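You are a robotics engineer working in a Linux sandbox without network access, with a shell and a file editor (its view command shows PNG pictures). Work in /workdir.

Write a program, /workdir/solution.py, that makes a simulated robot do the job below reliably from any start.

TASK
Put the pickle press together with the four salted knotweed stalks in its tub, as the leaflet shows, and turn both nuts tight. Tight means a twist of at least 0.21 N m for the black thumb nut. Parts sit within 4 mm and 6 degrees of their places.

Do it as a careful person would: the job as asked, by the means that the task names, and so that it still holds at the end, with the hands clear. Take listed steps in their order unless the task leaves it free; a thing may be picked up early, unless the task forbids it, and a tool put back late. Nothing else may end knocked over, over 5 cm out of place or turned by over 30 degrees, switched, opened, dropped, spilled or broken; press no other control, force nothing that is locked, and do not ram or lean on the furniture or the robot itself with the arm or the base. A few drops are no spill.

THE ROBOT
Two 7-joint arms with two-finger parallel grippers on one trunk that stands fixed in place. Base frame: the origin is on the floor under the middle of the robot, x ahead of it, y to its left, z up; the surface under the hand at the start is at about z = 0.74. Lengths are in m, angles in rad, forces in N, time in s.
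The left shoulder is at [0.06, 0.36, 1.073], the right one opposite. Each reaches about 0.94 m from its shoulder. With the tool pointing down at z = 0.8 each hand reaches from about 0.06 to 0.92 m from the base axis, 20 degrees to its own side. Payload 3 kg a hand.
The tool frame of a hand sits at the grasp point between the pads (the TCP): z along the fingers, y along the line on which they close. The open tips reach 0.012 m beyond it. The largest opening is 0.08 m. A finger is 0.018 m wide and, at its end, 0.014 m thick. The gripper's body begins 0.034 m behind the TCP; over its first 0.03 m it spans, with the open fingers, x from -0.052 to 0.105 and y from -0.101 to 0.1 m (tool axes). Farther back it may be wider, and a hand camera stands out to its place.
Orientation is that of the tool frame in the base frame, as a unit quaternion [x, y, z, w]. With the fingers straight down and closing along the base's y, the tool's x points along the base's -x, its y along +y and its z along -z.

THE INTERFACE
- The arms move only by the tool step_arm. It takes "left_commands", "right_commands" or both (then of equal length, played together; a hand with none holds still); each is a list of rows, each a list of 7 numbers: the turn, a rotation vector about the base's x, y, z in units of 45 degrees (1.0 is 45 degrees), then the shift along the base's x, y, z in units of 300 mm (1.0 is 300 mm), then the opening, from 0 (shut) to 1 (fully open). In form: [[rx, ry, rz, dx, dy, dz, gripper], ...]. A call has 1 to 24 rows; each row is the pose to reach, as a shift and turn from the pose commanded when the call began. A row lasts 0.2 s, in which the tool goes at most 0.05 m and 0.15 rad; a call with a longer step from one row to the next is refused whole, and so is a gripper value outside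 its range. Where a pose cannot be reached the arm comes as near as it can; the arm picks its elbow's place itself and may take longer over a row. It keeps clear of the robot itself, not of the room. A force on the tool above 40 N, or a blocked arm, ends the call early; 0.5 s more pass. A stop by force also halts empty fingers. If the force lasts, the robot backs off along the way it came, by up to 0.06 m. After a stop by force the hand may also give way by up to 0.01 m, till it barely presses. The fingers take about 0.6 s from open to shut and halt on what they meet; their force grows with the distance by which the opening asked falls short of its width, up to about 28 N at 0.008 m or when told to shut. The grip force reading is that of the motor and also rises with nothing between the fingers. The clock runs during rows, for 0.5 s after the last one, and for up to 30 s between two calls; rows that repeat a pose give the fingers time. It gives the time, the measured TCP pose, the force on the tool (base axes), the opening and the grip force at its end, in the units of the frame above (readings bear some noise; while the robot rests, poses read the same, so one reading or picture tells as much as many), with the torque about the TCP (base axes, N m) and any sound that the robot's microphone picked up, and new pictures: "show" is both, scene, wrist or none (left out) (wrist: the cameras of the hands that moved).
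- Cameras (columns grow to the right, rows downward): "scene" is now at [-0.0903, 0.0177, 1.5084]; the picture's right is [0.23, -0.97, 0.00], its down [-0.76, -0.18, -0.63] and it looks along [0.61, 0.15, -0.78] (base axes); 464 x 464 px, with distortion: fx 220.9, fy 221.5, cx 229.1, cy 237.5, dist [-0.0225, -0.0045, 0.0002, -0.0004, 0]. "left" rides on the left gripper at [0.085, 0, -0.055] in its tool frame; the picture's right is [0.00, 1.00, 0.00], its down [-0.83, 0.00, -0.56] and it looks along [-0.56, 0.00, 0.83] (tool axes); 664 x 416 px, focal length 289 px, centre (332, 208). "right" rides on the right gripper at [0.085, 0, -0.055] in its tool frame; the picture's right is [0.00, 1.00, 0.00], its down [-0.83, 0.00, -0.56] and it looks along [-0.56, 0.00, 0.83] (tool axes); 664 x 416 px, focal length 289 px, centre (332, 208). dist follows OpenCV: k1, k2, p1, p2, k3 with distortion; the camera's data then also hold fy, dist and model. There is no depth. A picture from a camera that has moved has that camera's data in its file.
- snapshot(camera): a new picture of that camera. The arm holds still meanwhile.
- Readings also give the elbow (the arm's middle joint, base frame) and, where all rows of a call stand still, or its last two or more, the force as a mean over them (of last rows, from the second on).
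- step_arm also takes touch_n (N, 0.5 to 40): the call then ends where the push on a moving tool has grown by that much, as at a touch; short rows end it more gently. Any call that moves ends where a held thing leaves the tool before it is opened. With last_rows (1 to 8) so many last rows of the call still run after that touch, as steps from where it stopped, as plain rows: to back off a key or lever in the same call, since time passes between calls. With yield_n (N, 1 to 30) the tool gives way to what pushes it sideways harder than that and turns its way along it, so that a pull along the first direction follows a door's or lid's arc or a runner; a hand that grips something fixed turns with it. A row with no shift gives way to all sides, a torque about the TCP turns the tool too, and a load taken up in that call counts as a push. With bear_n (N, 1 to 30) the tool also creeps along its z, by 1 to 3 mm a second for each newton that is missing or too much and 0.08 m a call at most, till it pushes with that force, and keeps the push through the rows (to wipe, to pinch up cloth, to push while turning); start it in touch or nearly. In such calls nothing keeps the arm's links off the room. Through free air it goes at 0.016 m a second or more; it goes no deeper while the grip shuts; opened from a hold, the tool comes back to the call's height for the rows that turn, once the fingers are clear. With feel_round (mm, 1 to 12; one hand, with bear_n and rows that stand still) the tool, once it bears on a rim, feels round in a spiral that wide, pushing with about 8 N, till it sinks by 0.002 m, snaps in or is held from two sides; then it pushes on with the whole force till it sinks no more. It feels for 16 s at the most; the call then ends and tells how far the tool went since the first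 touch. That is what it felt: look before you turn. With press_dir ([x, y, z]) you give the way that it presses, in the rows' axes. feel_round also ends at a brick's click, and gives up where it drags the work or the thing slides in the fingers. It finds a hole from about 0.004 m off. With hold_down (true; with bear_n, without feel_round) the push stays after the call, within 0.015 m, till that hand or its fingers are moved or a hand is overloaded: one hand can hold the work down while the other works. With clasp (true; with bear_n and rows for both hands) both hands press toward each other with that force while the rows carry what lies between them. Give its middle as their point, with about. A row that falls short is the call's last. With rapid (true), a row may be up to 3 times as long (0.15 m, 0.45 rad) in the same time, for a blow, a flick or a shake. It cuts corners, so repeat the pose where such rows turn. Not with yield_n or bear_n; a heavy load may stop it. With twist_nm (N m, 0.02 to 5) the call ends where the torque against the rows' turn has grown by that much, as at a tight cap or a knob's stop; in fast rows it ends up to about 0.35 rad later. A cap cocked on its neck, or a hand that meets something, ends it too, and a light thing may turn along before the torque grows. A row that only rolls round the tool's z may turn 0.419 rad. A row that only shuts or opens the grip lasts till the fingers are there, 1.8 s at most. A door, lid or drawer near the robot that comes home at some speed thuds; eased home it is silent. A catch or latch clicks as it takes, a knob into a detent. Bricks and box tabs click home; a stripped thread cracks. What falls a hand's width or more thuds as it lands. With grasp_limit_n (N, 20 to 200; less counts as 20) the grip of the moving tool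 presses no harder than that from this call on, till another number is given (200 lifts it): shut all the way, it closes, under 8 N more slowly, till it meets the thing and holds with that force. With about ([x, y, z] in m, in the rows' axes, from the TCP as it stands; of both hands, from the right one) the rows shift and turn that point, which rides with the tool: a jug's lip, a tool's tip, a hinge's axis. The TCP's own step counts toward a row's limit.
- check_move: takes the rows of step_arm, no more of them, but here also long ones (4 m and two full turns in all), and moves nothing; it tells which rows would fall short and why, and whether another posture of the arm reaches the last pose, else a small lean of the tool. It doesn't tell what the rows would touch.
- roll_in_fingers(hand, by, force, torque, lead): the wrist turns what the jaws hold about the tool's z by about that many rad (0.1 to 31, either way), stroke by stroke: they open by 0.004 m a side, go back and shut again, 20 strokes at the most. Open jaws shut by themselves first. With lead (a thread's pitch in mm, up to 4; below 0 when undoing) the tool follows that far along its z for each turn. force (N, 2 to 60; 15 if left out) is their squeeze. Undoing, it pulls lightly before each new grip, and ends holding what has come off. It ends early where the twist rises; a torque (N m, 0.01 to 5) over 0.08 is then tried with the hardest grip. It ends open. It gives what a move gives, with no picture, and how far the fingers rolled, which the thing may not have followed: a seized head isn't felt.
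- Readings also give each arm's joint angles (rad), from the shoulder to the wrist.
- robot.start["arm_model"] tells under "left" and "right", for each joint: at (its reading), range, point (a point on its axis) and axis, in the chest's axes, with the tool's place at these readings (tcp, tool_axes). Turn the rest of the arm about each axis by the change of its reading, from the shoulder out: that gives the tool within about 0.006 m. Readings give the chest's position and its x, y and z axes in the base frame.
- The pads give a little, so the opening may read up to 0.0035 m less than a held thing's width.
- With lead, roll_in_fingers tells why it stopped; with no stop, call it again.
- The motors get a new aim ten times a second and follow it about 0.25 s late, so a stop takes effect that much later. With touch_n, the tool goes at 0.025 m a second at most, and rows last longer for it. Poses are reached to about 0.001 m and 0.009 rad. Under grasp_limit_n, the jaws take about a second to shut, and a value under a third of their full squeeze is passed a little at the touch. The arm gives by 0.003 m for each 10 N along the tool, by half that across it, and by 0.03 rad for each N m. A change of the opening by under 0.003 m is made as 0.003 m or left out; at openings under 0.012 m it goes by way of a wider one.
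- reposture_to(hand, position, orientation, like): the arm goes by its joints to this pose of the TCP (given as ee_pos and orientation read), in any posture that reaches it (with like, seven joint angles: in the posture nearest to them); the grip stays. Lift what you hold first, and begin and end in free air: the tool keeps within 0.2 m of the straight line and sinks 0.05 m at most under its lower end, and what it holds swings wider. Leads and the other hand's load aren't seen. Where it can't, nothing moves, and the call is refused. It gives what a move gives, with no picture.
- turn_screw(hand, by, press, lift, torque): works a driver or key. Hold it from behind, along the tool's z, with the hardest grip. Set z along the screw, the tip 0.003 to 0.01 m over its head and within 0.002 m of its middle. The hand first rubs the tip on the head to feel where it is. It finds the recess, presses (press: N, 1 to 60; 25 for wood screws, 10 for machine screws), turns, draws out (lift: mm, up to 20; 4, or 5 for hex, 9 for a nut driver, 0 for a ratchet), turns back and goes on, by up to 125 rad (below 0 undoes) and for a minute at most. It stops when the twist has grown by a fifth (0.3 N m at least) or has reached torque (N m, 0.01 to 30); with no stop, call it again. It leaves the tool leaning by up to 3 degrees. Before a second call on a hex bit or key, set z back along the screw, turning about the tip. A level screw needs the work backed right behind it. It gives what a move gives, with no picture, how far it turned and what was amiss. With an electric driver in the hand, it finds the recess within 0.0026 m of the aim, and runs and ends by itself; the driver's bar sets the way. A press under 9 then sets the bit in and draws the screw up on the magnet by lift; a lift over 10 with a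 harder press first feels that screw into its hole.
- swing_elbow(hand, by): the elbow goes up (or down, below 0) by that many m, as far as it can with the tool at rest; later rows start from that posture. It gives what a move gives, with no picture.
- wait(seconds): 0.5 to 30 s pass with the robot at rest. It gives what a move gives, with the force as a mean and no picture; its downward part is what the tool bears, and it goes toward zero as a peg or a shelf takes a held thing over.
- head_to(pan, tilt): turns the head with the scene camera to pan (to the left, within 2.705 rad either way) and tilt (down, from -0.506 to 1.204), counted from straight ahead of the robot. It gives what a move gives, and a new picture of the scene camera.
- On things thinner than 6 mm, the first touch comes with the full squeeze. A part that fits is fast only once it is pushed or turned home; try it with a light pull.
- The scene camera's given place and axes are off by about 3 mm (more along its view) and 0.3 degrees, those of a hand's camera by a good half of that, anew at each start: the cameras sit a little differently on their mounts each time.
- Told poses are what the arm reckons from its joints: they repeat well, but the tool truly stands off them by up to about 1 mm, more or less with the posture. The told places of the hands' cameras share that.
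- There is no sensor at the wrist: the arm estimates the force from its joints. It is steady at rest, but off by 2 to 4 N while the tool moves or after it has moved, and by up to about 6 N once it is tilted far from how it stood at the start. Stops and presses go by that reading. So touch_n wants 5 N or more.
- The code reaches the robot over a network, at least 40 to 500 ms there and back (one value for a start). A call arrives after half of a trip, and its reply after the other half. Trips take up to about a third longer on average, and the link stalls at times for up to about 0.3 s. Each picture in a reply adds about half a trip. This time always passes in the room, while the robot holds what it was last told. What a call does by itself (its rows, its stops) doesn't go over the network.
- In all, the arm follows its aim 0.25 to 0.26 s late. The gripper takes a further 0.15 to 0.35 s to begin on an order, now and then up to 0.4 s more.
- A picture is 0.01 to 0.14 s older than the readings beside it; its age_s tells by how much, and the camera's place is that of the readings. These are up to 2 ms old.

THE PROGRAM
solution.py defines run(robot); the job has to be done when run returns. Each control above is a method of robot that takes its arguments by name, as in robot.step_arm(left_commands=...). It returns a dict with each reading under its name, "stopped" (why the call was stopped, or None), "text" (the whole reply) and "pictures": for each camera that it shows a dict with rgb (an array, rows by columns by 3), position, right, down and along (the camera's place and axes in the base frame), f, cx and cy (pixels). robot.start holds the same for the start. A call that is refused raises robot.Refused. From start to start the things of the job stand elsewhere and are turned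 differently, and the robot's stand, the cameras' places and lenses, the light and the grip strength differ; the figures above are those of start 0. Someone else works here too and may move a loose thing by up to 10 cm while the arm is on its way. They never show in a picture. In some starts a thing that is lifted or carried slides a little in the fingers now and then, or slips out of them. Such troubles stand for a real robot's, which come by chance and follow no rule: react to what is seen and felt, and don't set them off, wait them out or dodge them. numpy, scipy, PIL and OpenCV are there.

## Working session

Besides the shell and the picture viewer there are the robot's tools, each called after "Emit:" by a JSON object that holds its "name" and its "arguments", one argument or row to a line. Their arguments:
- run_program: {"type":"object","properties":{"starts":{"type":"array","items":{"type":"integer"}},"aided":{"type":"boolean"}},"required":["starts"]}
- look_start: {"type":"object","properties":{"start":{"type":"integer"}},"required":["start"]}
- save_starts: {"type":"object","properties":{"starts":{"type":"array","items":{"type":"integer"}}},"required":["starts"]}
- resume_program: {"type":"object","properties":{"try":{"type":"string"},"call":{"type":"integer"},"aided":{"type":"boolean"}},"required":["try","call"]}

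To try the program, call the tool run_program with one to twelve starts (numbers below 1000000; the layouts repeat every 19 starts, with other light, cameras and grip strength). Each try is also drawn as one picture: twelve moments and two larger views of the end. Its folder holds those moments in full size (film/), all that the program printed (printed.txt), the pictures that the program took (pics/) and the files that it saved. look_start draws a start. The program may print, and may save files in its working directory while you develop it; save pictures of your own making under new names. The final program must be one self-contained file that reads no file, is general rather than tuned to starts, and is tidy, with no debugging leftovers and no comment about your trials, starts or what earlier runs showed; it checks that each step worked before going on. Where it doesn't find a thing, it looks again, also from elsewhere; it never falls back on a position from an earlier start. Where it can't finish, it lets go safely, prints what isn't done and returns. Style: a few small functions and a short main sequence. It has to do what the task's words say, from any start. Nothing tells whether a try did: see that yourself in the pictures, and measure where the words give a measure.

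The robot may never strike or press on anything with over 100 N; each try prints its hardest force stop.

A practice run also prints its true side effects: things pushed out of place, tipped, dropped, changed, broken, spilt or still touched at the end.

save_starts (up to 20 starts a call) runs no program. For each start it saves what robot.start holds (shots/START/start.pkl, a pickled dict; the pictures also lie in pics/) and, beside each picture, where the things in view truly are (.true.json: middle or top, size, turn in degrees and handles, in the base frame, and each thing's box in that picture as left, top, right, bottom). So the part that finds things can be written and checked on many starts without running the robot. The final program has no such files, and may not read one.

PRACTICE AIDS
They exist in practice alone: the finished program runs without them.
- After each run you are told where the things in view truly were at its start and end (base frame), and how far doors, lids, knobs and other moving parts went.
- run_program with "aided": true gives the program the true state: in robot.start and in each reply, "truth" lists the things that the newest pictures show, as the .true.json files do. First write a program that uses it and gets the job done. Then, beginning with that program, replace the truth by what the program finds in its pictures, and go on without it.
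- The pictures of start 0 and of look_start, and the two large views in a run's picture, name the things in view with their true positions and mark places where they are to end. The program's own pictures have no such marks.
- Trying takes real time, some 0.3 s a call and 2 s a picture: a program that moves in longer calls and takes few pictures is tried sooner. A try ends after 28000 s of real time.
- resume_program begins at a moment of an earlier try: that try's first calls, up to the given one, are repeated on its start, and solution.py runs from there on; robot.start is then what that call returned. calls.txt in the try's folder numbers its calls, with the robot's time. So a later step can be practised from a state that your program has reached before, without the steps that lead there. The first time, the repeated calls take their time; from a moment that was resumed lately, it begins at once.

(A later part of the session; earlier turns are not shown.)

```bash
cd /workdir && cat src/d_plan.py src/e_job.py
```

```text
# ---------------------------------------------------------------- parts and grips

DOWN = turn(180 * DEG * Y)
OPEN, PITCH = 80 * MM, 1.25 * MM
UPPER_ARM, FOREARM = 0.3266, 0.3928
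HAND = union(box(both(22), both(102), (-105, -34)), cylinder(33, (-105, -60)),
             box((-52, 0), both(17), (-81, -46)), box((0, 107), both(23), (-85, -50)))
WRIST = union(cylinder(50, (-290, -105)), box(both(45), both(90), (-160, -125)))


@dataclass(eq=False)
class Grip:
    pose: np.ndarray                   # the tool's pose in the part's frame
    width: float                       # what the jaws read when they hold it
    opening: float
    cost: float


def grips(width, opening, tips, headings, pitches=(0, -12, 12, -25, 25), cost=0.0, frame=np.eye(4)):
    """Grips from above with the fingertips down to these points (mm); the first of each are preferred."""
    out = []
    for (i, tip), (j, yaw), pitch in itertools.product(enumerate(tips), enumerate(headings), pitches):
        above = 12 * np.cos(pitch * DEG) + 9 * abs(np.sin(pitch * DEG))
        pose = shift(*(tip + above * Z) * MM) @ turn(yaw * DEG * Z) @ DOWN @ turn(pitch * DEG * Y)
        out.append(Grip(frame @ pose, width * MM, opening * MM, cost + 0.4 * (i > 0) + 0.4 * j + abs(pitch) / 40))
    return out


@dataclass(eq=False)
class Part:
    model: Model
    seats: list                        # its places, in the frame of the press's base
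    alike: list                        # turns that leave it as it is
    grips: list
    depth: float                       # how far above its seat it begins to engage
    rim: tuple = ()                    # the half sizes (mm) of the rim that it goes into
    fall: float = 0.0                  # how far above its seat it may be let go
    aside: float = 0.0                 # how far aside it has to be held for the press to show
    proud: float = 0.0                 # how much too high it may seem to sit
    rests: tuple = ()                  # poses to put it down in where it cannot be put down in its first stance


def seats(z, xs=(0,), lying=np.eye(4)):
    return [shift(x * MM, 0, z * MM) @ lying for x in xs]


def spins(step, ends=(np.eye(4),)):
    return [turn(a * Z) @ end for a in yaws(360, step) for end in ends]


EITHER_END = np.eye(4), DOWN
STEPS = (
    Part(TUB, seats(19.6), spins(180), grips(2.8, 28, [(x, 48.6, 25) for x in (0, -22, 22)], (0, 180)),
         7.8 * MM, (61.3, 51.2)),
    Part(GRID, seats(23.4), spins(180),
         grips(6.4, 12, [(0, 30, 5.5)], (90, -90), (0,))
         + grips(6.4, 12, [(0, 26, 5.5)], (90, -90), (-12, 12, -25, 25, -42, 42))
         + grips(6.4, 12, [(52, y, 5.5) for y in (0, -28, 28)], (90,), (0, -25, 25), 4),
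         41.4 * MM, (57, 47)),
    Part(STALK, seats(36, (39, 13, -13, -39), turn(90 * DEG * Z) @ LYING), spins(15, EITHER_END),
         grips(70, 80, [(0, 0, 0), (0, 0, 2.5)], (90,), (0,), frame=inv(LYING))
         + grips(15, 26, [(x, 0, -5) for x in (0, -27, 27)], (0,), (0, -12, 12, -25, 25, 42), 2, inv(LYING)),
         42 * MM, fall=48 * MM, proud=4 * MM),
    Part(PLATE, seats(45), spins(180), grips(23.6, 44, [(x, 0, 20) for x in (0, -16, 16)], (0,)),
         19.8 * MM, (57, 47), aside=80 * MM),
    Part(SLEEVE, seats(50.3, both(ROD_X)), spins(30, EITHER_END),
         grips(19, 38, [(0, 0, 20.5)], (0,))
         + grips(19, 32, [(x, 0, -7) for x in (18, 6, -4, -18)], (0,), (42, 50, 0, -20, 20), frame=inv(LYING))
         + grips(60, 76, [(0, 0, -5)], (90,), (0, -25, 25), 2, inv(LYING)),
         96 * MM, fall=10 * MM, rests=(SLEEVE.stances[1][0],)),
    Part(BAR, seats(81.1), spins(180), grips(31.6, 46, [(x, 0, 3.8) for x in (0, -25, 25)], (0,)),
         35 * MM, aside=80 * MM),
    Part(NUT, seats(104.8, both(ROD_X)), spins(60),
         grips(28.1, 46, [(0, 0, 6)], (90,)) + grips(32.2, 46, [(0, 0, 6)], (0,), (0, -25, 25, -38, 38), 1)
         + grips(32.2, 46, [(0, 0, -14.5)], (0,), (-30,), 1, DOWN),
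         11 * MM, rests=(KEELED, shift(z=45 * MM) @ turn(72 * DEG * Y))),
)
PARTS = {part.model: part for part in STEPS}


@lru_cache(None)
def hand_points(opening, fine):
    steps = (3, 6, 15) if fine else (20, 20, 25)
    return np.vstack([s.skin(step * MM) for s, step in zip((fingers(opening), HAND, WRIST), steps)])


def clearance(tools, opening, solids):
    """The least distance between the hand, in any of these poses, and the solids."""
    return min(solids.near(apply(tool, hand_points(opening, False)), 25 * MM)
               .distance(apply(tool, hand_points(opening, True))).min() for tool in tools)


def crowding(tool, opening, solids):
    """The cost of bringing the hand so near to things on its way to this pose and from it."""
    room = clearance([tool], opening, solids)
    if room > 0.8 * MM:
        way = [raised(tool, 12 * MM), raised(tool, 40 * MM), backed(tool, 25 * MM), backed(tool, 60 * MM)]
        room = min(room, clearance(way, opening, solids))
    return max(0.0, 3 * MM / room - 0.5) if room > 0.8 * MM else np.inf


def release(tool, opening, solids, fall):
    """How far above this pose the hand has room to let go, and what that costs."""
    lifts = np.arange(0, fall + MM / 4, MM / 2)
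    lift = lifts[bisect(lifts[:-1], False, key=lambda by: clearance([raised(tool, by)], opening, solids) > 2 * MM)]
    return lift, lift / 0.03 + crowding(raised(tool, lift), opening, solids)


def cheapest(ranked, extra):
    """Of these (cost, pose), in rising order, the one that is cheapest with its extra cost."""
    best = np.inf, None
    for cost, pose in ranked[:10]:
        if cost < best[0]:
            best = min(best, (cost + extra(pose), pose), key=lambda pair: pair[0])
    return best


# ---------------------------------------------------------------- arms

def screwed(pose, by):
    return moved(pose, PITCH * by / (2 * np.pi) * Z, by * Z)


class Trouble(Exception):
    """Something did not go as it should."""


@dataclass(eq=False)
class Held:
    part: Part
    pose: np.ndarray                   # in the tool's frame
    width: float
    opening: float                     # how far the jaws open to let it go


class Arm:
    """One arm with its hand camera."""

    def __init__(self, robot, readings, side):
        self.robot, self.readings, self.side = robot, readings, side
        self.sign = 1 if side == "left" else -1
        self.shoulder = np.array(readings["chest position"]) + (0.06, 0.36 * self.sign, 0)
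        self.rest = shift(0.41, 0.09 + 0.51 * self.sign, 1.05) @ DOWN
        self.posture = list(readings[side + "_joint angles"])
        self.opening, self.mount, self.held = OPEN, None, None
        self.shunned = []              # poses at which a grip has failed

    @property
    def pose(self):
        pose = shift(*self.readings[self.side + "_ee_pos"])
        pose[:3, :3] = Rotation.from_quat(self.readings[self.side + "_orientation"]).as_matrix()
        return pose

    @property
    def width(self):
        return self.readings[self.side + "_gripper_width"]

    @property
    def parked(self):
        return gap(self.pose, self.rest) < 0.03

    def stretch(self, tool):
        """From the shoulder to the middle of the wrist."""
        axis = tool[:3, 2]
        flange = tool[:3, 3] - 0.207 * axis - self.shoulder
        out = flange * (1, 1, 0)
        out -= (out @ axis) * axis
        return flange - 0.088 * out / np.sqrt(out @ out)

    def easy_yaw(self, tool):
        """The hand's yaw at this place with the last joint in the middle of its range."""
        x, y, _ = self.stretch(tool)
        return np.arctan2(y, x) - self.sign * 45 * DEG

    def yaw(self, tool):
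        """The hand's yaw, counted the way round that the last joint can turn."""
        easy = self.easy_yaw(tool)
        return easy + wrap(np.arctan2(-tool[1, 0] - tool[0, 1], tool[1, 1] - tool[0, 0]) - easy)

    def strain(self, tool, yaw_now):
        """The cost of a pose that leans, or that lies near the limits of the arm."""
        x, y, z = self.stretch(tool)
        near, far, yaw = math.hypot(x, y), math.hypot(x, y, z), self.yaw(tool)
        wound = abs(yaw - self.easy_yaw(tool))
        if near < 0.212 or far > 0.69 or wound > 150 * DEG:
            return np.inf
        forearm = math.atan2(near, z) + math.acos((FOREARM ** 2 + far ** 2 - UPPER_ARM ** 2) / (2 * FOREARM * far))
        bend = 2.93 - forearm - math.atan2((tool[0, 2] * x + tool[1, 2] * y) / near, -tool[2, 2])
        if bend < -0.5:
            return np.inf
        limits = (0.235 - near) / 0.02, (far - 0.53) / 0.1, (-0.3 - bend) / 0.15
        failed = sum(gap(tool, other) < 12 * MM and np.abs(tool - other).max() < 0.15 for other in self.shunned)
        return ((math.acos(min(1, -tool[2, 2])) / 0.45) ** 2 + sum(max(0, limit) ** 2 for limit in limits)
                + (wound / 3) ** 4 + 0.1 * abs(yaw - yaw_now) + 1.5 * failed)

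    def ranked(self, poses, grip, steepest):
        """Those poses of a part in which this arm can hold it so, as (cost, pose) in rising order."""
        tools, yaw_now = np.reshape(poses, (-1, 4, 4)) @ grip.pose, self.yaw(self.pose)
        costs = [(self.strain(tool, yaw_now), pose) for tool, pose in zip(tools, poses) if -tool[2, 2] > np.cos(steepest)]
        return sorted((pair for pair in costs if pair[0] < np.inf), key=lambda pair: pair[0])

    def path(self, a, b):
        """Poses from a to b, a row apart, that keep off the shoulder and within the last joint's range.
        Low down near the shoulder the rows are short, as long ones would fling the elbow out."""
        ends = np.array([[*p[:3, 3], self.yaw(p), *rotvec(turn(self.yaw(p) * Z) @ DOWN, p)] for p in (a, b)])
        swing = abs(ends[1, 3] - ends[0, 3]) + np.linalg.norm(ends[1, 4:] - ends[0, 4:])
        nearest = min(0.225, *(np.hypot(*self.stretch(p)[:2]) for p in (a, b)))
        count, poses = int(max(gap(a, b) / 0.042, swing / 0.14)) + 1, []
        for k, state in enumerate(np.linspace(*ends, 4 * count + 1)[1:], 1):
            pose = shift(*state[:3]) @ turn(state[4:]) @ turn(state[3] * Z) @ DOWN
            x, y, z = self.stretch(pose)
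            if k % 4 == 0 or (np.hypot(x, y) < 0.31 and z < 0.04 and gap(a, b) > 0.011):
                poses.append(moved(pose, max(0, nearest - np.hypot(x, y)) * unit(np.array([x, y, 0]))))
        return poses

    def rows(self, poses):
        start, turned, rows = self.pose, np.zeros(3), []
        for pose in poses:
            short = rotvec(start, pose)
            turned = min(short, short - 2 * np.pi * unit(short), key=lambda v: np.linalg.norm(v - turned))
            rows.append([*turned / (45 * DEG), *(pose[:3, 3] - start[:3, 3]) / 0.3, self.opening / OPEN])
        return {self.side + "_commands": np.array(rows).tolist()}

    def play(self, poses, **options):
        """One call of step_arm; tells why it was stopped, if it was."""
        self.readings.update(self.robot.step_arm(**self.rows(poses), **options))
        if self.held and self.width < 0.4 * self.held.width:
            lost, self.held = self.held, None
            raise Trouble(f"the {lost.part.model.name} slipped out of the fingers")
        return self.readings["stopped"]

    def reaches(self, *stations):
        poses = []
        for a, b in itertools.pairwise([self.pose, *stations]):
            poses += self.path(a, b)[::-9][::-1]
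        return "fall short" not in self.robot.check_move(**self.rows(poses[:24]))["text"]

    def go(self, target):
        """Move through free air."""
        for _ in range(4):
            poses = self.path(self.pose, target)
            if self.play(poses[:24]):
                raise Trouble(f"the {self.side} arm was stopped: {self.readings['stopped']}")
            if len(poses) <= 24:
                return

    def tuck(self):
        """Raise an elbow that has swung far out, where it might meet a wall."""
        if self.sign * (self.readings[self.side + "_elbow"][1] - self.shoulder[1]) > 0.14:
            self.readings.update(self.robot.swing_elbow(hand=self.side, by=0.3))

    def unwind(self):
        """Rise, and go by the joints to the place of rest, in a posture like the first."""
        self.play(self.path(self.pose, raised(self.pose, max(0.0, TABLE + 0.27 - self.pose[2, 3]))))
        self.readings.update(self.robot.reposture_to(
            hand=self.side, position=self.rest[:3, 3].tolist(), orientation=[0, 1, 0, 0], like=self.posture))

    def settle(self, target, within=0.6 * MM):
        """Move through free air, and correct what is then amiss."""
        for _ in range(2):
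            if gap(self.pose, target) > within or np.linalg.norm(rotvec(self.pose, target)) > within / 0.07:
                self.go(target)
        if gap(self.pose, target) > 5 * MM:
            raise Trouble(f"the {self.side} arm does not get where it should")

    def feel(self, target):
        """Move until something is touched; tells how much of the way is left."""
        for _ in range(3):
            before = self.pose
            stopped = self.play(self.path(before, target)[:24], touch_n=8)
            if not stopped or apart(self.pose, target) < 3.5 * MM or apart(self.pose, before) < 1.5 * MM:
                break
        return gap(self.pose, target)

    def roll(self, by, **options):
        """Turn about the vertical, rising or sinking as a nut on its rod; tells why it was stopped, if it was."""
        angles = np.linspace(0, by, int(abs(by) / (23 * DEG)) + 2)[1:]
        return self.play([screwed(self.pose, a) for a in angles], **options)

    def twist(self, by, **options):
        """The torque against a small clockwise turn."""
        self.roll(-by, **options)
        return self.readings[self.side + "_wrist_torque"][2]

    def jaws(self, opening):
        self.opening = opening
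        if self.play([self.pose]):
            self.play([self.pose])

    def picture(self):
        return self.robot.snapshot(camera=self.side)["pictures"][self.side]

    def look(self):
        return View(self.picture(), self.width, self.mount)


# ---------------------------------------------------------------- the bench

CRUISE = TABLE + 0.19
FIXTURES = LEAFLET, BOARD, TRAY
COUNTS = {PLATE: 1, BAR: 1, GRID: 1, TUB: 1, STALK: 4, NUT: 2, SLEEVE: 2}
OUTLOOKS = (                           # a camera's x, y to its own side, z, yaw and tilt
    (0.52, 0.25, 1.11, 0, 15), (0.36, 0.25, 1.06, 0, 5), (0.40, 0.37, 1.06, -45, 22), (0.46, 0.14, 1.08, 0, 12))


class Bench:
    """What stands where, and the arms that work there."""

    def __init__(self, robot):
        readings = dict(robot.start)
        self.arms = [Arm(robot, readings, side) for side in ("left", "right")]
        self.base, self.loose, self.seated = None, [], []

    def things(self, but=None):
        return [t for t in [self.base, *self.loose, *self.seated] if t and t is not but]

    def lying(self, model):
        return [t for t in self.loose if t.model is model]

    def missing(self, model):
        return COUNTS[model] - sum(t.model is model for t in self.things())

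    def obstacles(self, arm, but=None):
        resting_hands = [union(HAND, WRIST).at(other.rest) for other in self.arms if other is not arm]
        return union(TABLETOP, *resting_hands, *(t.solids for t in self.things(but)))

    def covers(self, but=None):
        return [t.solids for t in self.things(but) if not t.model.clear]

    def free_seats(self, part):
        """The part's places that are still empty; a stalk's follow the lanes of the grid as it lies."""
        frame = self.base.pose
        for grid in [t for t in self.seated if t.model is GRID and part.model is STALK]:
            frame = upright(grid.pose, frame[2, 3]) @ shift(y=(inv(grid.pose) @ frame)[1, 3] / 2)
        places = [frame @ seat for seat in part.seats]
        return [p for p in places if not any(t.model is part.model and gap(t.pose, p) < 0.01 for t in self.seated)]

    def press(self):
        """One model of the base and all that sits on it."""
        load = [(t.model, inv(self.base.pose) @ t.pose) for t in self.seated]
        return replace(BASE, solids=union(BASE.solids, *(model.solids.at(pose) for model, pose in load)),
                       edges=np.vstack([BASE.edges, *(carried(pose, model.edges) for model, pose in load)]))

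    def move_base(self, pose):
        if self.base and pose[:3, 0] @ self.base.pose[:3, 0] < 0:
            pose = pose @ turn(180 * DEG * Z)
        for thing in self.seated:
            thing.pose = pose @ inv(self.base.pose) @ thing.pose
        self.base = Thing(BASE, pose)

    def enter(self, thing):
        """Note a thing as seated if it lies in a place that is due, else as loose; tells which."""
        due = next((part for part in STEPS if self.free_seats(part)), None) if self.base else None
        skin = apply(thing.pose, thing.model.solids.skin(10 * MM))
        for seat in self.free_seats(due) if due and due.model is thing.model else ():
            proud = np.clip((thing.pose - seat)[2, 3], 0, due.proud)
            if thing.model.solids.at(raised(seat, proud)).distance(skin).max() < 4 * MM:
                as_seen = {GRID: upright(thing.pose, seat[2, 3]), NUT: shift(*seat[:3, 3]) @ turn(heading(thing.pose) * Z)}
                self.seated.append(Thing(thing.model, as_seen.get(thing.model, seat)))
                return True
        self.loose.append(thing)
        return False

    def travel(self, arm, target):
        """Go up, across and down, no higher than it takes to pass over everything."""
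        points = hand_points(arm.held.opening if arm.held else arm.opening, False)
        if arm.held:
            points = np.vstack([points, apply(arm.held.pose, arm.held.part.model.solids.skin(15 * MM))])
        solids = union(TABLETOP.at(shift(z=0.055)), *(t.solids for t in self.things()))
        start = arm.pose
        for level in min(max(start[2, 3], target[2, 3]), CRUISE) + np.arange(0, 0.25, 0.015):
            up, over = (raised(p, max(0.0, level - p[2, 3])) for p in (start, target))
            if all(solids.distance(apply(p, points)).min() > 22 * MM for p in [up, *arm.path(up, over)]):
                break
        for station in (up, over, target):
            if apart(arm.pose, station) > 2 * MM:
                arm.tuck()
                arm.go(station)
            if station is over and gap(arm.pose, over) > 25 * MM:
                arm.unwind()
                raise Trouble(f"the {arm.side} arm had come to the end of a joint's range")

    def withdraw(self, *arms, but=None):
        for arm in arms or self.arms:
            if arm is not but and not arm.parked:
                self.travel(arm, arm.rest)


def outlook(arm, x, y, z, yaw, tilt):
    """The tool's pose for a view over the table."""
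    tool = turn(arm.sign * yaw * DEG * Z) @ turn((34.2 - tilt) * DEG * Y) @ DOWN
    return moved(tool, (x, 0.03 + arm.sign * y, z) - (tool @ MOUNT)[:3, 3])


def survey(bench):
    """Find everything anew with the free hands' cameras; while something is missing, look from further places."""
    pictures = {}
    for arm in sorted(bench.arms, key=lambda arm: arm.parked):
        if arm.held:
            bench.withdraw(arm)
        else:
            pictures[arm], arm.opening = [], OPEN
    for count, place in enumerate(OUTLOOKS, 1):
        for arm in pictures:
            bench.travel(arm, outlook(arm, *place))
            pictures[arm].append(arm.picture())
        if count > 1 and identify(bench, pictures):
            return
    if not bench.base:
        raise Trouble("the base of the press is nowhere to be seen")


def identify(bench, pictures):
    """Enter what the pictures show (from one hand alone, just the base); tells whether nothing is missing."""
    for arm in pictures:
        if arm.mount is None:
            arm.mount = calibrate(pictures[arm])
    views = [View(picture, OPEN, arm.mount) for arm in pictures for picture in pictures[arm]]
    if len(pictures) < 2:
        return find_base(bench, views)
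    bench.loose = [t for t in bench.loose if t.model.large]
    found = [find_fixture(bench, views, model) for model in FIXTURES] + [find_base(bench, views)]
    for thing in [t for t in bench.seated if t.model is bench.seated[-1].model is not NUT]:
        bench.seated.remove(thing)
        check_seat(bench, thing, views)
    find_parts(bench, views, thorough=len(views) == 2 * len(OUTLOOKS))
    return all(found) and not any(map(bench.missing, COUNTS))


def find_base(bench, views):
    found = detect(bench.press(), views, [t for t in bench.loose if t.model.large], 1)
    if found:
        bench.move_base(found[0].pose)
    return bool(found)


def find_fixture(bench, views, model):
    others = [t for t in bench.loose if t.model is not model]
    bench.loose = others + (detect(model, views, others, 1) or bench.lying(model))
    return bool(bench.lying(model))


def find_parts(bench, views, thorough):
    """Enter the parts that lie about and, if thorough, those that have fallen on other things."""
    for model in filter(bench.missing, COUNTS):
        bench.loose += detect(model, views, bench.things(), bench.missing(model))
    for thing in [t for t in bench.loose if not t.model.large]:
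        bench.loose.remove(thing)
        bench.enter(propped(thing, views, bench.things()))
    for model in PARTS if thorough else ():
        while bench.missing(model) and (thing := fallen(model, views, bench.things())):
            bench.enter(thing)


def check_seat(bench, thing, views):
    """Look for a part where it was put, and enter it as it is seen; tells whether it sits."""
    seen = refit(thing.model, thing.pose, [spread_of(1.5, 1.5), spread_of(4, 5)], views, bench.covers(), 0.05)
    return seen.match > 0.35 and bench.enter(seen)


def check_base(bench, arm, view):
    """Refresh the base's pose from a close view; tells whether it still stands about where it did."""
    covers = [t.solids for t in bench.loose if not t.model.clear]
    if arm.held and not arm.held.part.model.clear:
        covers.append(arm.held.part.model.solids.at(view.tool @ arm.held.pose))
    spreads = [spread_of((wide, wide, 0.6), (0.25, 0.25, turned)) for wide, turned in ((2, 1.5), (8, 4), (1, 0.7))]
    press = refit(bench.press(), upright(bench.base.pose, TABLE), spreads[:2], [view], covers)
    if press.match > 0.45:
        bench.move_base(press.pose)
        covers += [t.solids for t in bench.seated]
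        bench.move_base(refit(BASE, upright(press.pose, TABLE), spreads[2:], [view], covers).pose)
    return press.match > 0.45
```

```bash
cd /workdir && cat src/f_job.py; cat dev/hook.py
```

```text
# ---------------------------------------------------------------- taking and placing

HOVER, STEEPEST = 65 * MM, 55 * DEG


@dataclass(eq=False)
class Plan:
    cost: float
    arm: Arm
    grip: Grip
    thing: Thing
    start: np.ndarray                  # the thing's pose, turned to suit the grip
    goal: np.ndarray


def plans(bench, part, things, spots=None):
    """Ways to take one of these things to a free seat, or else to one of the spots: the best first."""
    goals, steepest, fall = (bench.free_seats(part), 30 * DEG, part.fall) if spots is None else (spots, 80 * DEG, 0)
    options = []
    for arm, grip in itertools.product(bench.arms, part.grips):
        starts = {thing: arm.ranked([thing.pose @ t for t in part.alike], grip, STEEPEST) for thing in things}
        ends = any(starts.values()) and arm.ranked([goal @ t for goal in goals for t in part.alike], grip, steepest)
        cost = grip.cost + 0.5 * arm.parked
        options += [(cost + starts[t][0][0] + ends[0][0], cost, arm, grip, t, starts[t], ends)
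                    for t in things if starts[t] and ends]

    def complete(_, cost, arm, grip, thing, starts, ends):
        others = bench.obstacles(arm, thing)
        taking, start = cheapest(starts, lambda p: crowding(p @ grip.pose, grip.opening, others))
        if taking < np.inf:
            putting, goal = cheapest(ends, lambda p: release(p @ grip.pose, grip.opening, others, fall)[1])
            if putting < np.inf:
                return Plan(cost + taking + putting, arm, grip, thing, start, goal)

    completed = filter(None, itertools.starmap(complete, sorted(options, key=lambda option: option[0])))
    while batch := list(itertools.islice(completed, 6)):
        yield from sorted(batch, key=lambda plan: plan.cost)


def choose(bench, part, things, spots=None):
    """The best plan that its arm can carry out, with the other arm out of the way."""
    for plan in plans(bench, part, things, spots):
        bench.withdraw(but=plan.arm)
        take, put = plan.start @ plan.grip.pose, plan.goal @ plan.grip.pose
        over = [raised(p, CRUISE - p[2, 3]) for p in (take, put)]
        if plan.arm.reaches(over[0], backed(take, HOVER), take, *over, put):
            return plan
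    return None


def clear_spots(bench, model):
    """For each way to put a part down, the best first: its poses on the table or a board, well away from other things."""
    boards = [t for t in bench.loose if t.model in (BOARD, TRAY)]
    ground = union(TABLETOP, *(t.solids.first() for t in boards))
    pegs, others = (union(*(t.solids for t in bench.things() if t not in skip)) for skip in ([], boards))
    skin = model.solids.skin(0.3 * model.size)
    for rest in (model.stances[0][0], *PARTS[model].rests):
        found = []
        for k, (x, y) in enumerate(itertools.product(np.arange(-0.05, 0.2, 0.025), np.arange(-0.4, 0.41, 0.025))):
            pose = shift(*bench.base.pose[:2, 3] + (x, y)) @ turn(137.5 * DEG * k * Z) @ rest
            under = heights(apply(pose, skin * (1 + 6 * MM / model.size)), ground)
            pose = raised(pose, under.max())
            if np.ptp(under) < MM and pegs.distance(apply(raised(pose, 8 * MM), skin)).min() > 7 * MM:
                found.append((0.1 * np.hypot(x, y) - min(others.distance(apply(pose, skin)).min(), 0.07), pose))
        yield [pose for _, pose in sorted(found, key=lambda spot: spot[0])[:50]]


def check_place(bench, thing, pose, view):
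    """Refresh a loose part's pose from a close view; tells whether it lies the way up that was thought."""
    spreads = [thing.spread + spread_of((wide, wide, 0.5), (0.5, 0.5, turned)) for wide, turned in ((3, 3), (10, 10))]
    seen = refit(thing.model, pose, spreads, [view], bench.covers(thing))
    for other in detect(thing.model, [view], bench.things(thing), 1) if seen.match < 0.7 else ():
        if other.match > max(0.7, seen.match + 0.1) and gap(other.pose, pose) < 30 * MM:
            thing.pose = other.pose
            return False
    if seen.match < 0.5:
        raise Trouble(f"the {thing.model.name} is not where it was")
    thing.pose = seen.pose
    return True


def pick(bench, plan):
    """Look at the part from close by, take it and lift it, unless the look calls for another plan."""
    arm, grip, thing = plan.arm, plan.grip, plan.thing
    name = thing.model.name
    arm.opening = grip.opening
    bench.travel(arm, backed(plan.start @ grip.pose, HOVER))
    as_planned = check_place(bench, thing, plan.start, arm.look())
    tool = thing.pose @ grip.pose
    if not as_planned or clearance([tool, backed(tool, 25 * MM)], grip.opening, bench.obstacles(arm)) < 0:
        return False
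    arm.shunned.append(tool)
    arm.settle(backed(tool, 25 * MM))
    if arm.feel(tool) > 3.5 * MM:
        raise Trouble(f"the fingers met something on their way to the {name}")
    before = inv(arm.pose) @ thing.pose
    arm.jaws(0)
    if not 0.5 * grip.width < arm.width < grip.width + 5 * MM:
        arm.jaws(grip.opening)
        raise Trouble(f"the fingers missed the {name}")
    pose = inv(grip.pose)
    pose[[0, 2], 3] = before[[0, 2], 3]
    arm.held = Held(PARTS[thing.model], pose, arm.width, grip.opening)
    arm.shunned.pop()
    bench.loose.remove(thing)
    arm.feel(raised(arm.pose, 20 * MM))
    return True


def check_hold(arm, view):
    """See how the part truly sits in the fingers: as it was taken, or slid."""
    pose = view.tool @ arm.held.pose
    spreads = [spread_of(shifts, turns, view.tool, pose[:3, 3] - view.tool[:3, 3])
               for shifts, turns in (((1.1, 0.3, 1.0), (0.7, 1.2, 0.7)), ((3, 0.5, 8), (1.5, 6, 2)))]
    arm.held.pose = inv(view.tool) @ refit(arm.held.part.model, pose, spreads, [view], []).pose


def aim(bench, arm, seat):
    """The tool's pose for letting the held part go at this seat, and how far above the seat that is."""
    tool = bench.base.pose @ seat @ inv(arm.held.pose)
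    lift, cost = release(tool, arm.held.opening, bench.obstacles(arm), arm.held.part.fall)
    if cost == np.inf:
        raise Trouble(f"the {arm.held.part.model.name} has slid too far in the fingers")
    return raised(tool, lift), lift


def line_up(bench, arm, seat):
    """Bring the held part over its seat, looking twice on the way down; tells whether the press was there."""
    depth, aside = arm.held.part.depth, arm.held.part.aside
    sides = [aim(bench, arm, seat)[0] @ shift(y=y, z=-30 * MM) for y in both(aside)]
    costs = [arm.strain(side, arm.yaw(side)) + crowding(side, arm.held.opening, bench.obstacles(arm)) for side in sides]
    for move, height in ((bench.travel, max(depth, ROD_TOP * MM - seat[2, 3]) + 25 * MM), (Arm.go, depth + 10 * MM)):
        tool, lift = aim(bench, arm, seat)
        move(arm, raised(tool, max(height - lift, 10 * MM)) @ shift(y=both(aside)[np.argmin(costs)]))
        view = arm.look()
        check_hold(arm, view)
        if not check_base(bench, arm, view):
            return False
    return True


def lead_in(arm, tool):
    """Lead a flat part into its rim: one corner first and up against both walls, then level and down.
    As that has pushed the rim aside, the part pushes it back before it is set in the middle."""
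    part = arm.held.part
    corner = part.model.solids.half[0] * (1, 1, 0)
    play, inward, floor = np.r_[part.rim, 0] * MM - corner, -(X + Y) * MM, -part.depth / MM
    tilt, level = turn(4 * MM * (Y / corner[0] - X / corner[1])), np.eye(4)

    def station(aside, height, lean):
        lifted = shift(*(corner + aside + (part.depth + height * MM) * Z)) @ lean @ shift(*-corner)
        return tool @ arm.held.pose @ lifted @ inv(arm.held.pose)

    arm.settle(station(4 * inward, 4, tilt))
    if arm.feel(station(4 * inward, -5.5, tilt)) > 2.5 * MM:
        return False
    arm.go(station(play - 1.2 * inward, -5.5, tilt))
    arm.feel(station(play - 1.2 * inward, -5.5, level))
    arm.feel(station(-1.2 * inward, -6, level))
    if arm.feel(station(-1.2 * inward, floor - 1.5, level)) > 4.5 * MM:
        return False
    floor += (arm.pose - station(0, floor, level))[2, 3] / MM
    for aside, height in ((-play, 1.5), (0, 1.5), (0, -0.5)):
        arm.feel(station(aside - 0.45 * inward, floor + height, level))
    return True


def find_way_in(arm, tool):
    """Try spots ever farther round the one where the held part has landed on a rod, till it sinks."""
    landed = moved(tool, arm.pose[:3, 3] - tool[:3, 3])
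    for count in range(2, 13):
        spot = moved(landed, 0.52 * MM * np.sqrt(count) * turn(137.5 * DEG * count * Z)[:3, 0])
        arm.go(raised(spot, 2 * MM))
        arm.feel(raised(spot, -4 * MM))
        if arm.pose[2, 3] < landed[2, 3] - 2 * MM:
            return True
    return False


def lower(arm, tool, lift):
    """Lower the held part straight, with a search wherever it catches."""
    arm.settle(raised(tool, max(arm.held.part.depth - lift, 0) + 4 * MM))
    for _ in range(5):
        arm.feel(tool if lift else raised(tool, -1.5 * MM))
        if arm.pose[2, 3] - tool[2, 3] < 3 * MM:
            return True
        if not find_way_in(arm, tool):
            break
        tool = moved(tool, (arm.pose - tool)[:3, 3] * (1, 1, 0))
    return False


def insert(bench, arm, seat):
    """Bring the held part down to its seat, or lift it out again; tells whether it got there."""
    tool, lift = aim(bench, arm, seat)
    if lead_in(arm, tool) if arm.held.part.rim else lower(arm, tool, lift):
        return True
    arm.feel(raised(arm.pose, tool[2, 3] + max(arm.held.part.depth - lift, 0) + 10 * MM - arm.pose[2, 3]))
    return False


def let_go(arm):
    opening, arm.held = arm.held.opening, None
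    arm.jaws(opening)
    arm.feel(backed(arm.pose, 15 * MM))
    arm.go(backed(arm.pose, HOVER - 15 * MM))


def place(bench, arm, seat):
    """Put the held part in this place on the press, let go and see that it sits."""
    model = arm.held.part.model
    for _ in range(5):
        if not line_up(bench, arm, seat):
            survey(bench)
        elif insert(bench, arm, seat):
            break
    else:
        raise Trouble(f"the {model.name} does not go into its place")
    let_go(arm)
    view = arm.look()
    bench.seated.append(Thing(model, bench.base.pose @ seat))
    check_base(bench, arm, view)
    placed = bench.seated.pop()
    if not check_seat(bench, placed, [view]):
        if model is not NUT:
            bench.seated.append(placed)
        raise Trouble(f"the {model.name} does not seem to sit in its place")


def set_down(bench, arm, goal):
    """Put the held part down on a clear spot."""
    bench.travel(arm, raised(goal @ inv(arm.held.pose), 20 * MM))
    check_hold(arm, arm.look())
    tool = goal @ inv(arm.held.pose)
    arm.go(raised(tool, 10 * MM))
    arm.feel(raised(tool, -2 * MM))
    bench.loose.append(Thing(arm.held.part.model, goal, spread_of((2, 2, 0.6), (0.5, 0.5, 3))))
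    let_go(arm)


def unload(bench, arm):
    """Put down what this hand holds."""
    part, grip, solids = arm.held.part, Grip(inv(arm.held.pose), arm.held.width, arm.held.opening, 0), bench.obstacles(arm)
    for spots in clear_spots(bench, part.model):
        goals = arm.ranked([spot @ t for spot in spots for t in part.alike], grip, 80 * DEG)
        cost, goal = cheapest(goals, lambda p: crowding(raised(p, 3 * MM) @ grip.pose, grip.opening, solids))
        if cost < np.inf:
            return set_down(bench, arm, goal)
    raise Trouble(f"there is no room to put the {part.model.name} down")


def move_aside(bench, thing):
    """Take a part to a clear spot, upright if that can be done; tells whether there was a way."""
    for spots in clear_spots(bench, thing.model):
        if plan := choose(bench, PARTS[thing.model], [thing], spots):
            if pick(bench, plan):
                set_down(bench, plan.arm, plan.goal)
            return True
    return False


def shut_in(bench):
    """The loose parts that could not be taken once the press has grown beside them."""
    later, found = copy(bench), []
    for part in STEPS:
        for thing in bench.lying(part.model):
            later.loose = [t for t in later.loose if t.model is not part.model] + [thing]
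            takes = ((arm, grip, start) for grip in part.grips for arm in bench.arms
                     for _, start in arm.ranked([thing.pose @ t for t in part.alike], grip, 35 * DEG)[:10])
            if all(crowding(start @ grip.pose, grip.opening, later.obstacles(arm, thing)) > 2 for arm, grip, start in takes):
                found.append(thing)
            later.loose.remove(thing)
        later.seated = later.seated + [Thing(part.model, seat) for seat in bench.free_seats(part)]
    return found


def fit_one(bench, part):
    """Put one more part of this kind in its place; first move it, or its neighbour, aside if need be."""
    for _ in range(5):
        wanted = bench.lying(part.model)
        if plan := choose(bench, part, wanted):
            if pick(bench, plan):
                return place(bench, plan.arm, inv(bench.base.pose) @ plan.goal)
            continue
        near = [t for t in bench.loose if not t.model.large and any(0 < gap(t.pose, w.pose) < 0.12 for w in wanted)]
        if not any(move_aside(bench, thing) for thing in wanted + near):
            break
        survey(bench)
    raise Trouble(f"no {part.model.name} can be taken")


# ---------------------------------------------------------------- tightening

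FLATS = PARTS[NUT].grips[0]
NUT_DOWN, STROKE = 97.25 * MM, 240 * DEG
TWIST = 0.42                           # N m: the 0.21 that is asked for, and a margin for the reading's scatter


def wind_up(arm, nut):
    """The tool's pose on the nut's flats from which a whole stroke can be turned."""
    tool = nut.pose @ FLATS.pose
    spin = arm.easy_yaw(tool) + STROKE / 2 - arm.yaw(tool)
    return moved(tool, turned=(spin - wrap(spin, 60 * DEG)) * Z)


def over_bar(bench, pose):
    return (inv(bench.base.pose) @ pose)[2, 3] - NUT_DOWN


def check_nut(bench, arm, nut):
    """See how the nut is turned on its rod; tells how high it is seen over the bar."""
    view = arm.look()
    if not check_base(bench, arm, view):
        raise Trouble("the press is not where it was")
    seen = refit(NUT, nut.pose, [spread_of((0.4, 0.4, 2), (0.5, 0.5, 5))], [view], bench.covers(nut))
    if seen.match < 0.4:
        raise Trouble("a nut is not to be seen on its rod")
    nut.pose = shift(*nut.pose[:3, 3]) @ turn(heading(seen.pose) * Z)
    return over_bar(bench, seen.pose)


def reach_nut(bench, nut):
    """Bring open fingers down round the nut; tells which arm. A cramped one would swing its elbow wide."""
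    arm = min(bench.arms, key=lambda arm: abs(np.linalg.norm(arm.stretch(nut.pose @ FLATS.pose)) - 0.43))
    bench.withdraw(but=arm)
    arm.opening = FLATS.opening
    bench.travel(arm, backed(wind_up(arm, nut), HOVER))
    check_nut(bench, arm, nut)
    arm.settle(backed(wind_up(arm, nut), 25 * MM))
    if arm.feel(wind_up(arm, nut)) > 3 * MM:
        raise Trouble("the fingers met something on their way to a nut")
    return arm


def draw_up(arm, last_yaw, idle):
    """Turn the nut in small steps, bearing on it so that the press stays put; tells whether it got tight."""
    width, twists, tight = arm.width, [], False
    arm.play([arm.pose] * 6, bear_n=12)
    while not tight and not arm.readings["stopped"] and arm.yaw(arm.pose) > last_yaw and len(twists) < 100:
        slack = len(twists) > 2 and max(twists[-2:]) < 0.2
        twists.append(arm.twist((6 if slack else 2) * DEG, bear_n=min(14 + 2 * len(twists), 17)) - idle)
        pried_open = arm.width > width + 1.5 * MM
        tight = sum(twists[-4:]) / 4 > (0.7 * TWIST if pried_open else TWIST)
    arm.play([arm.pose] * 5, bear_n=1)
    return tight


def stroke(bench, arm, nut, idle):
    """Turn the nut on by one stroke, briskly till it nears the bar; tells whether it got tight."""
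    if arm.roll(arm.yaw(wind_up(arm, nut)) - arm.yaw(arm.pose)):
        raise Trouble("the hand cannot turn round a nut")
    arm.settle(wind_up(arm, nut), 1.3 * MM)
    arm.jaws(0)
    if abs(arm.width - FLATS.width - 2 * MM) > 4 * MM:
        raise Trouble("the fingers missed a nut")
    start = arm.yaw(arm.pose)
    brisk = np.clip(2 * np.pi * over_bar(bench, nut.pose) / PITCH - 90 * DEG, 0, STROKE)
    near = arm.roll(-brisk, twist_nm=0.3) or brisk < STROKE
    tight = near and draw_up(arm, start - STROKE, idle)
    nut.pose = screwed(nut.pose, arm.yaw(arm.pose) - start)
    arm.jaws(FLATS.opening)
    return tight


def tighten(bench, nut):
    """Screw a nut down till it is tight, and see that it has come down on the bar."""
    arm = reach_nut(bench, nut)
    idle = np.mean([arm.twist(2 * DEG) for _ in range(6)])
    if not any(stroke(bench, arm, nut, idle) for _ in range(16)):
        raise Trouble("a nut turns without getting tight")
    arm.go(backed(arm.pose, 45 * MM))
    if check_nut(bench, arm, nut) > 2.5 * MM:
        raise Trouble("a nut is stuck above the bar")


def tighten_both(bench):
    """Tighten the nuts by turns, as each may ease the other, till one is found to be still tight."""
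    for count, nut in enumerate(3 * [thing for thing in bench.seated if thing.model is NUT]):
        before = over_bar(bench, nut.pose)
        tighten(bench, nut)
        if count > 1 and before - over_bar(bench, nut.pose) < PITCH * 13 / 360:
            return


# ---------------------------------------------------------------- the job

ATTEMPTS = 14


def stand_clear(bench):
    """Take the hands up out of the work, and put down what they hold."""
    for arm in bench.arms:
        arm.tuck()
        if not arm.held and not arm.opening:
            arm.jaws(min(arm.width + 10 * MM, OPEN))
        if arm.pose[2, 3] < TABLE + 0.17:
            arm.feel(raised(arm.pose, 30 * MM))
    for arm in bench.arms:
        if arm.held:
            unload(bench, arm)


def assemble(bench):
    """Take stock, and carry on with the leaflet's steps from wherever the work stands."""
    stand_clear(bench)
    survey(bench)
    for thing in shut_in(bench):
        move_aside(bench, thing)
    for part in STEPS:
        while bench.free_seats(part):
            fit_one(bench, part)
    tighten_both(bench)


def undone(bench):
    missing = [part.model.name for part in STEPS if not bench.base or bench.free_seats(part)]
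    return ", ".join([f"fitting the {name}" for name in missing] + ["tightening the nuts"])


def run(robot):
    bench = Bench(robot)
    for _ in range(ATTEMPTS):
        try:
            assemble(bench)
            print("The press is put together and both nuts are tight.")
            break
        except (Trouble, robot.Refused) as trouble:
            print(f"Taking stock again: {trouble}.")
    else:
        print(f"Not done: {undone(bench)}.")
        with suppress(Trouble, robot.Refused):
            stand_clear(bench)
    with suppress(Trouble, robot.Refused):
        bench.withdraw()


# ---- DEV HOOKS
import pickle, traceback, time as _time
class _S: n=0; k=-1; t=0; truth=None; pic=None; recs=[]; log=None; rd={}; old=[]; hook=None; el=dict(left=.55,right=.47)
def _log(*a):
    if _S.log is None: _S.log=open('log.txt','w',buffering=1)
    print(f'[{_S.n} {_S.t:.0f}s]',*a,file=_S.log)
class _Proxy:
    def __init__(s,r): s._r=r; s.start=r.start; s.Refused=r.Refused
    def __getattr__(s,k):
        def f(**kw):
            _S.n+=1; r=_S.hook(s._r,kw) if _S.hook and k=='step_arm' else getattr(s._r,k)(**kw); _S.t=r.get('t',_S.t)
            if r.get('truth'):
                _S.truth=r['truth']
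                if k=='snapshot': _S.old=(_S.old+[r['truth']])[-4:]
            if k=='snapshot': _S.k+=1; _S.pic=f"{_S.n:03d}_{kw['camera']}"
            if k=='check_move' and 'fall short' in r['text']: _log('  check:',r['text'][:230])
            if k in('swing_elbow','reposture_to'): _log('  TUCK',k,kw.get('hand'),r[kw['hand']+'_elbow'])
            if k=='step_arm':
                h='left' if 'left_commands' in kw else 'right'
                for hh in('left','right'):
                    y=abs(r[hh+'_elbow'][1])
                    if y>_S.el[hh]+0.015: _S.el[hh]=y; _log('  elbow',hh,r[hh+'_elbow'],'tool',r[hh+'_ee_pos'])
                ex={a:b for a,b in r.items() if not a.startswith(('left','right','chest','head','pic','stopped')) and a not in('t','text','stopped','truth')}
                if r['stopped'] or any('allow' not in e and 'so far' not in e for e in ex): _log('  step',{a:b for a,b in kw.items() if 'commands' not in a},(r['stopped'] or '')[:90],{a:b for a,b in ex.items() if 'allow' not in a and 'so far' not in a} or '','T',r[h+'_wrist_torque'][2],'F',r[h+'_wrist_force'],'w',r[h+'_gripper_width'],'q7',r[h+'_joint angles'][6],'z',r[h+'_ee_pos'][2])
            return r
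        return f
_NAME={'press base':'base','pickle tub':'tub','drain grid':'grid','pressing plate':'plate','salted knotweed stalk':'stalk','press bar':'bar','bamboo sleeve':'sleeve','black thumb nut':'nut'}
_CZ=dict(base=58,plate=17.6,bar=7.9,grid=9.5,tub=22.5,stalk=0,sleeve=0,nut=8.5)
def _err(model,pose):
    T=[t for t in _S.truth or [] if _NAME.get(t['name'])==model.name]
    if not T: return ''
    c=apply(pose,_CZ[model.name]*MM*Z); t=min(T,key=lambda t:np.linalg.norm(c-t['centre']))
    return f"err{((c-t['centre'])*1e3).round(1)} yaw{t['yaw']:.0f}"
def _d(a,b): return f"d{((b[:3,3]-a[:3,3])*1e3).round(1)} r{(rotvec(a,b)/DEG).round(1)}"
def _wrap(name,after=None,before=None,owner=None):
    f=getattr(owner,name) if owner else globals()[name]
    def g(*a,**k):
        s=before(*a,**k) if before else None
        r=f(*a,**k)
        if after: after(r,s,*a,**k)
        return r
    if owner: setattr(owner,name,g)
    else: globals()[name]=g
np.set_printoptions(suppress=True,linewidth=200)
def _refit_after(r,s,model,pose,spreads,views,others,*a):
    view=views[0]
    if len(views)>1: return _log(f' recheck {model.name} m'+'/'.join(f'{m:.2f}' for m in _S.ms),_d(pose,r.pose),_err(model,r.pose))
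    _S.recs.append(dict(n=_S.n,k=_S.k,pic=_S.pic,model=model.name,pose=pose,spreads=spreads,others=[(o.pose,o.half,o.round) for o in others],mount=inv(view.tool)@view.pose,width=_S.width,out=r.pose,match=r.match,truth=_S.truth))
    _log(f" refit {model.name if model in COUNTS or model is BASE else 'press'}{'' if others else ' held'} m"+'/'.join(f'{m:.2f}' for m in _S.ms),_d(pose,r.pose),_err(model,r.pose))
_S.ms=[]
_wrap('best_fit',lambda r,s,*a:_S.ms.append(r.match))
_wrap('refit',_refit_after,lambda *a:_S.ms.clear())
_wrap('look',before=lambda arm:setattr(_S,'width',arm.width),owner=Arm)
_wrap('pick',lambda r,s,b,p:_log(' picked',r,p.arm.width),lambda b,p:_log(f"PICK {p.thing.model.name} {p.arm.side} at {p.start[:3,3].round(3)} g{[i for q in STEPS for i,g in enumerate(q.grips) if g is p.grip]} cost {p.cost:.1f} lean {angle((p.start@p.grip.pose)[:3,2],-Z)/DEG:.0f},{angle((p.goal@p.grip.pose)[:3,2],-Z)/DEG:.0f}"))
_wrap('insert',lambda r,s,b,arm,seat:_log(' insert',r,_d(b.base.pose@seat,arm.pose@arm.held.pose)))
_wrap('find_way_in',lambda r,s,arm,tool:_log(' wayin',r,'calls',_S.n-s[0],'from',s[1],'to',_d(tool,arm.pose)),lambda arm,tool:(_S.n,_d(tool,arm.pose)))
_wrap('identify',lambda r,s,b,p:_log('identify',r,' '.join(f'{t.model.name[:3]}{t.match:.2f}' for t in b.loose),'seated',len(b.seated),'|',' '.join(t.model.name+_err(t.model,t.pose) for t in b.things() if t.model.name in _CZ and _err(t.model,t.pose) and np.abs(eval(','.join(_err(t.model,t.pose).split(']')[0][4:].split()))).max()>3)))
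_wrap('set_down',before=lambda b,arm,goal,*a:_log('SET DOWN',goal[:3,3].round(3)))
_wrap('tighten',before=lambda b,n:_log('TIGHTEN'))
_wrap('check_nut',lambda r,s,b,arm,nut:_log(f' nut height {r*1e3:.2f} count {over_bar(b,nut.pose)*1e3:.2f}'))
_S.tw=[]
_wrap('twist',lambda r,s,arm,by,**k:_S.tw.append((by/DEG,r)),owner=Arm)
_wrap('draw_up',lambda r,s,arm,last,idle:_log(f' draw_up {r} idle {idle:.2f} turned {(s-arm.yaw(arm.pose))/DEG:.0f}',' '.join(f'{t-idle:.2f}'+"'"*(b>3) for b,t in _S.tw[-14:]),'w',arm.width,'Fz',arm.readings[arm.side+'_wrist_force'][2]),lambda arm,*a:(_S.tw.clear(),arm.yaw(arm.pose))[1])
_wrap('propped',lambda r,s,t,*a:r is t or _log(f' propped {t.model.name} {t.match:.2f}->{r.match:.2f}',_d(t.pose,r.pose),_err(t.model,t.pose),_err(t.model,r.pose)))
_wrap('lead_in',lambda r,s,arm,tool:_log(' lead_in',r,_d(tool,arm.pose)))
_wrap('__init__',before=lambda s,m:_log('TROUBLE',m),owner=Trouble)
_run=run
def run(robot):
    try: _run(_Proxy(robot))
    except Exception: _log(traceback.format_exc()); print('CRASH',traceback.format_exc()[-300:])
    finally: _log('END'); pickle.dump(_S.recs,open('recs.pkl','wb'))
_wrap('fallen',lambda r,s,m,*a:_log(' fallen',m.name,r and f'{r.match:.2f} {r.pose[:3,3].round(3)} tilt {angle(r.pose[:3,2],Z)/DEG:.0f} '+_err(m,r.pose)))
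_wrap('check_place',lambda r,s,b,t,*a:r or _log(' restanced',t.model.name,_err(t.model,t.pose)))
_wrap('go',lambda r,s,arm,t:gap(arm.pose,t)>6*MM and _log('  SHORT',arm.side,t[:3,3].round(3),_d(t,arm.pose),arm.readings[arm.side+'_joint angles']),owner=Arm)
```

```bash
cd /workdir && cat dev/lg.sh; dev/lg.sh runs/034_start71 'PICK sleeve|TROUBLE|restanced|identify|SET DOWN|refit sleeve|propped' 200 | head -50
```

```text
#!/bin/bash
# lg.sh rundir [pattern] [width]
grep -E "${2:-.}" $1/log.txt | cut -c1-${3:-170}
[8 6s]  propped sleeve 0.72->0.90 d[-12.1   3.5  22.1] r[-30.6 -32.6  -3. ] err[-2.  -0.6  0.4] yaw-83 err[-14.1   2.9  22.5] yaw-83
[8 6s] identify True lea0.83 pic0.71 fit0.87 pla0.86 bar0.87 gri0.95 tub0.81 sta0.92 sta0.86 sta0.84 sta0.81 nut0.83 nut0.80 sle0.82 sle0.90 seated 0 | sleeveerr[-14.1   2.9  22.5] yaw-83
[184 205s] PICK sleeve right at [ 0.565 -0.288  0.779] g[0] cost 1.4 lean 0,0
[187 208s]  refit sleeve m0.87 d[ 0.7 -0.2  0.1] r[-0.  -0.   0.5] err[-1.3 -0.4 -0.8] yaw-83
[194 215s]  refit sleeve held m0.84 d[0.3 0.2 0.3] r[ 0.2 -0.2 -0. ] err[-0.1 -0.6 -0.1] yaw-62
[196 216s]  refit sleeve held m0.88 d[0.  0.  0.1] r[ 0.1 -0.1 -0. ] err[-0.8 -0.4 -0.1] yaw-62
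[204 227s]  refit sleeve m0.84 d[ 0.4 -0.2  1. ] r[ 0.3 -0.5  0. ] err[-1.5 -0.7  0.3] yaw-61
[205 227s] PICK sleeve right at [ 0.679 -0.274  0.772] g[6] cost 5.6 lean 23,40
[208 232s]  refit sleeve m0.58/0.53 d[ 6.  -0.7 -1.4] r[-0.5  1.3 -0.4] err[-8.2  2.1 21.1] yaw-83
[208 232s]  restanced sleeve err[-1.2 -0.7  0.4] yaw-83
[217 243s]  propped sleeve 0.71->0.86 d[-12.7   3.4  20.1] r[-34.3 -33.3  -2.7] err[-0.8 -0.6  0.4] yaw-83 err[-13.5   2.9  20.5] yaw-83
[217 243s] identify True lea0.83 pic0.85 fit0.87 bar0.88 nut0.83 nut0.82 sle0.86 seated 8 | sleeveerr[-13.5   2.9  20.5] yaw-83
[219 253s] PICK sleeve right at [ 0.68  -0.274  0.77 ] g[5] cost 5.7 lean 17,48
[222 257s]  refit sleeve m0.58/0.54 d[ 2.8 -0.2 -0.6] r[-0.4  0.1 -0.1] err[-10.7   2.6  19.8] yaw-83
[222 257s]  restanced sleeve err[-0.6 -0.6  0.4] yaw-83
[231 266s]  propped sleeve 0.69->0.87 d[-10.4   2.9  19.3] r[-35.9 -33.9  -5.9] err[-2.3 -0.8  0.4] yaw-83 err[-12.7   2.1  19.6] yaw-83
[231 266s] identify True lea0.83 pic0.87 fit0.86 bar0.88 nut0.85 nut0.82 sle0.87 seated 8 | sleeveerr[-12.7   2.1  19.6] yaw-83
[233 278s] PICK sleeve right at [ 0.68  -0.275  0.77 ] g[5] cost 5.6 lean 17,48
[236 282s]  refit sleeve m0.64/0.61 d[ 1.9  0.4 -1.1] r[-0.4  0.4  2.4] err[-10.8   2.5  18.6] yaw-83
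[236 282s]  restanced sleeve err[-1.9 -1.   0.4] yaw-83
[246 293s]  propped sleeve 0.70->0.86 d[1.6 1.4 4.4] r[-32.8 -24.8  -1.4] err[-1.3 -0.7  0.4] yaw-83 err[0.4 0.6 4.8] yaw-83
[246 293s] identify True lea0.83 pic0.88 fit0.87 bar0.89 nut0.85 nut0.81 sle0.86 seated 8 | sleeveerr[0.4 0.6 4.8] yaw-83
[248 305s] PICK sleeve right at [ 0.693 -0.276  0.755] g[7] cost 1.1 lean 21,0
[251 309s]  refit sleeve m0.54/0.53 d[ 1.  -1.4 -0.4] r[ 0.1  2.8 -3.6] err[ 1.3 -0.8  4.4] yaw-83
[256 315s] SET DOWN [ 0.52  -0.475  0.75 ]
[260 319s]  refit sleeve held m0.29/0.76 d[-3.7  0.4 -1.7] r[ 1.1 14.6 -0.5] err[-1.2 -0.3  1.3] yaw-90
[276 338s] identify True lea0.84 pic0.85 fit0.86 bar0.89 nut0.84 nut0.80 sle0.84 seated 8 | 
[278 346s] PICK sleeve right at [ 0.519 -0.474  0.75 ] g[5] cost 7.8 lean 42,48
[281 350s]  refit sleeve m0.82 d[ 1.2 -0.9 -0.1] r[ 0.   0.1 -0.6] err[-0.4 -0.4  0.3] yaw-95
[286 356s] SET DOWN [0.495 0.149 0.78 ]
[290 363s]  refit sleeve held m0.84 d[ 0.1 -0.1 -0.3] r[-0.2 -0.1 -0. ] err[-0.2 -1.2 -0.2] yaw-107
[305 381s] identify True lea0.84 pic0.86 fit0.87 bar0.87 nut0.81 nut0.82 sle0.91 seated 8 | 
[305 381s] TROUBLE no sleeve can be taken
[313 394s] identify True lea0.85 pic0.88 fit0.88 bar0.86 nut0.82 nut0.81 sle0.91 seated 8 | 
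[315 403s] PICK sleeve left at [0.495 0.15  0.779] g[0] cost 0.9 lean 0,0
[318 406s]  refit sleeve m0.92 d[0.2 0.5 0.1] r[-0.  -0.1  0.1] err[ 0.1  0.  -0.6] yaw-107
[326 415s]  refit sleeve held m0.88 d[ 0.5 -0.3  0.3] r[-0.5 -0.7  0. ] err[ 0.4  0.4 -0.3] yaw-121
[328 416s]  refit sleeve held m0.92 d[-0.  -0.1  0.1] r[-0.2 -0.2 -0. ] err[-0.5  0.4  0.1] yaw-122
[335 426s]  refit sleeve m0.91 d[-0.2  0.1  0.7] r[-0.  -0.4 -0. ] err[ 0.2  0.  -0. ] yaw-121
```

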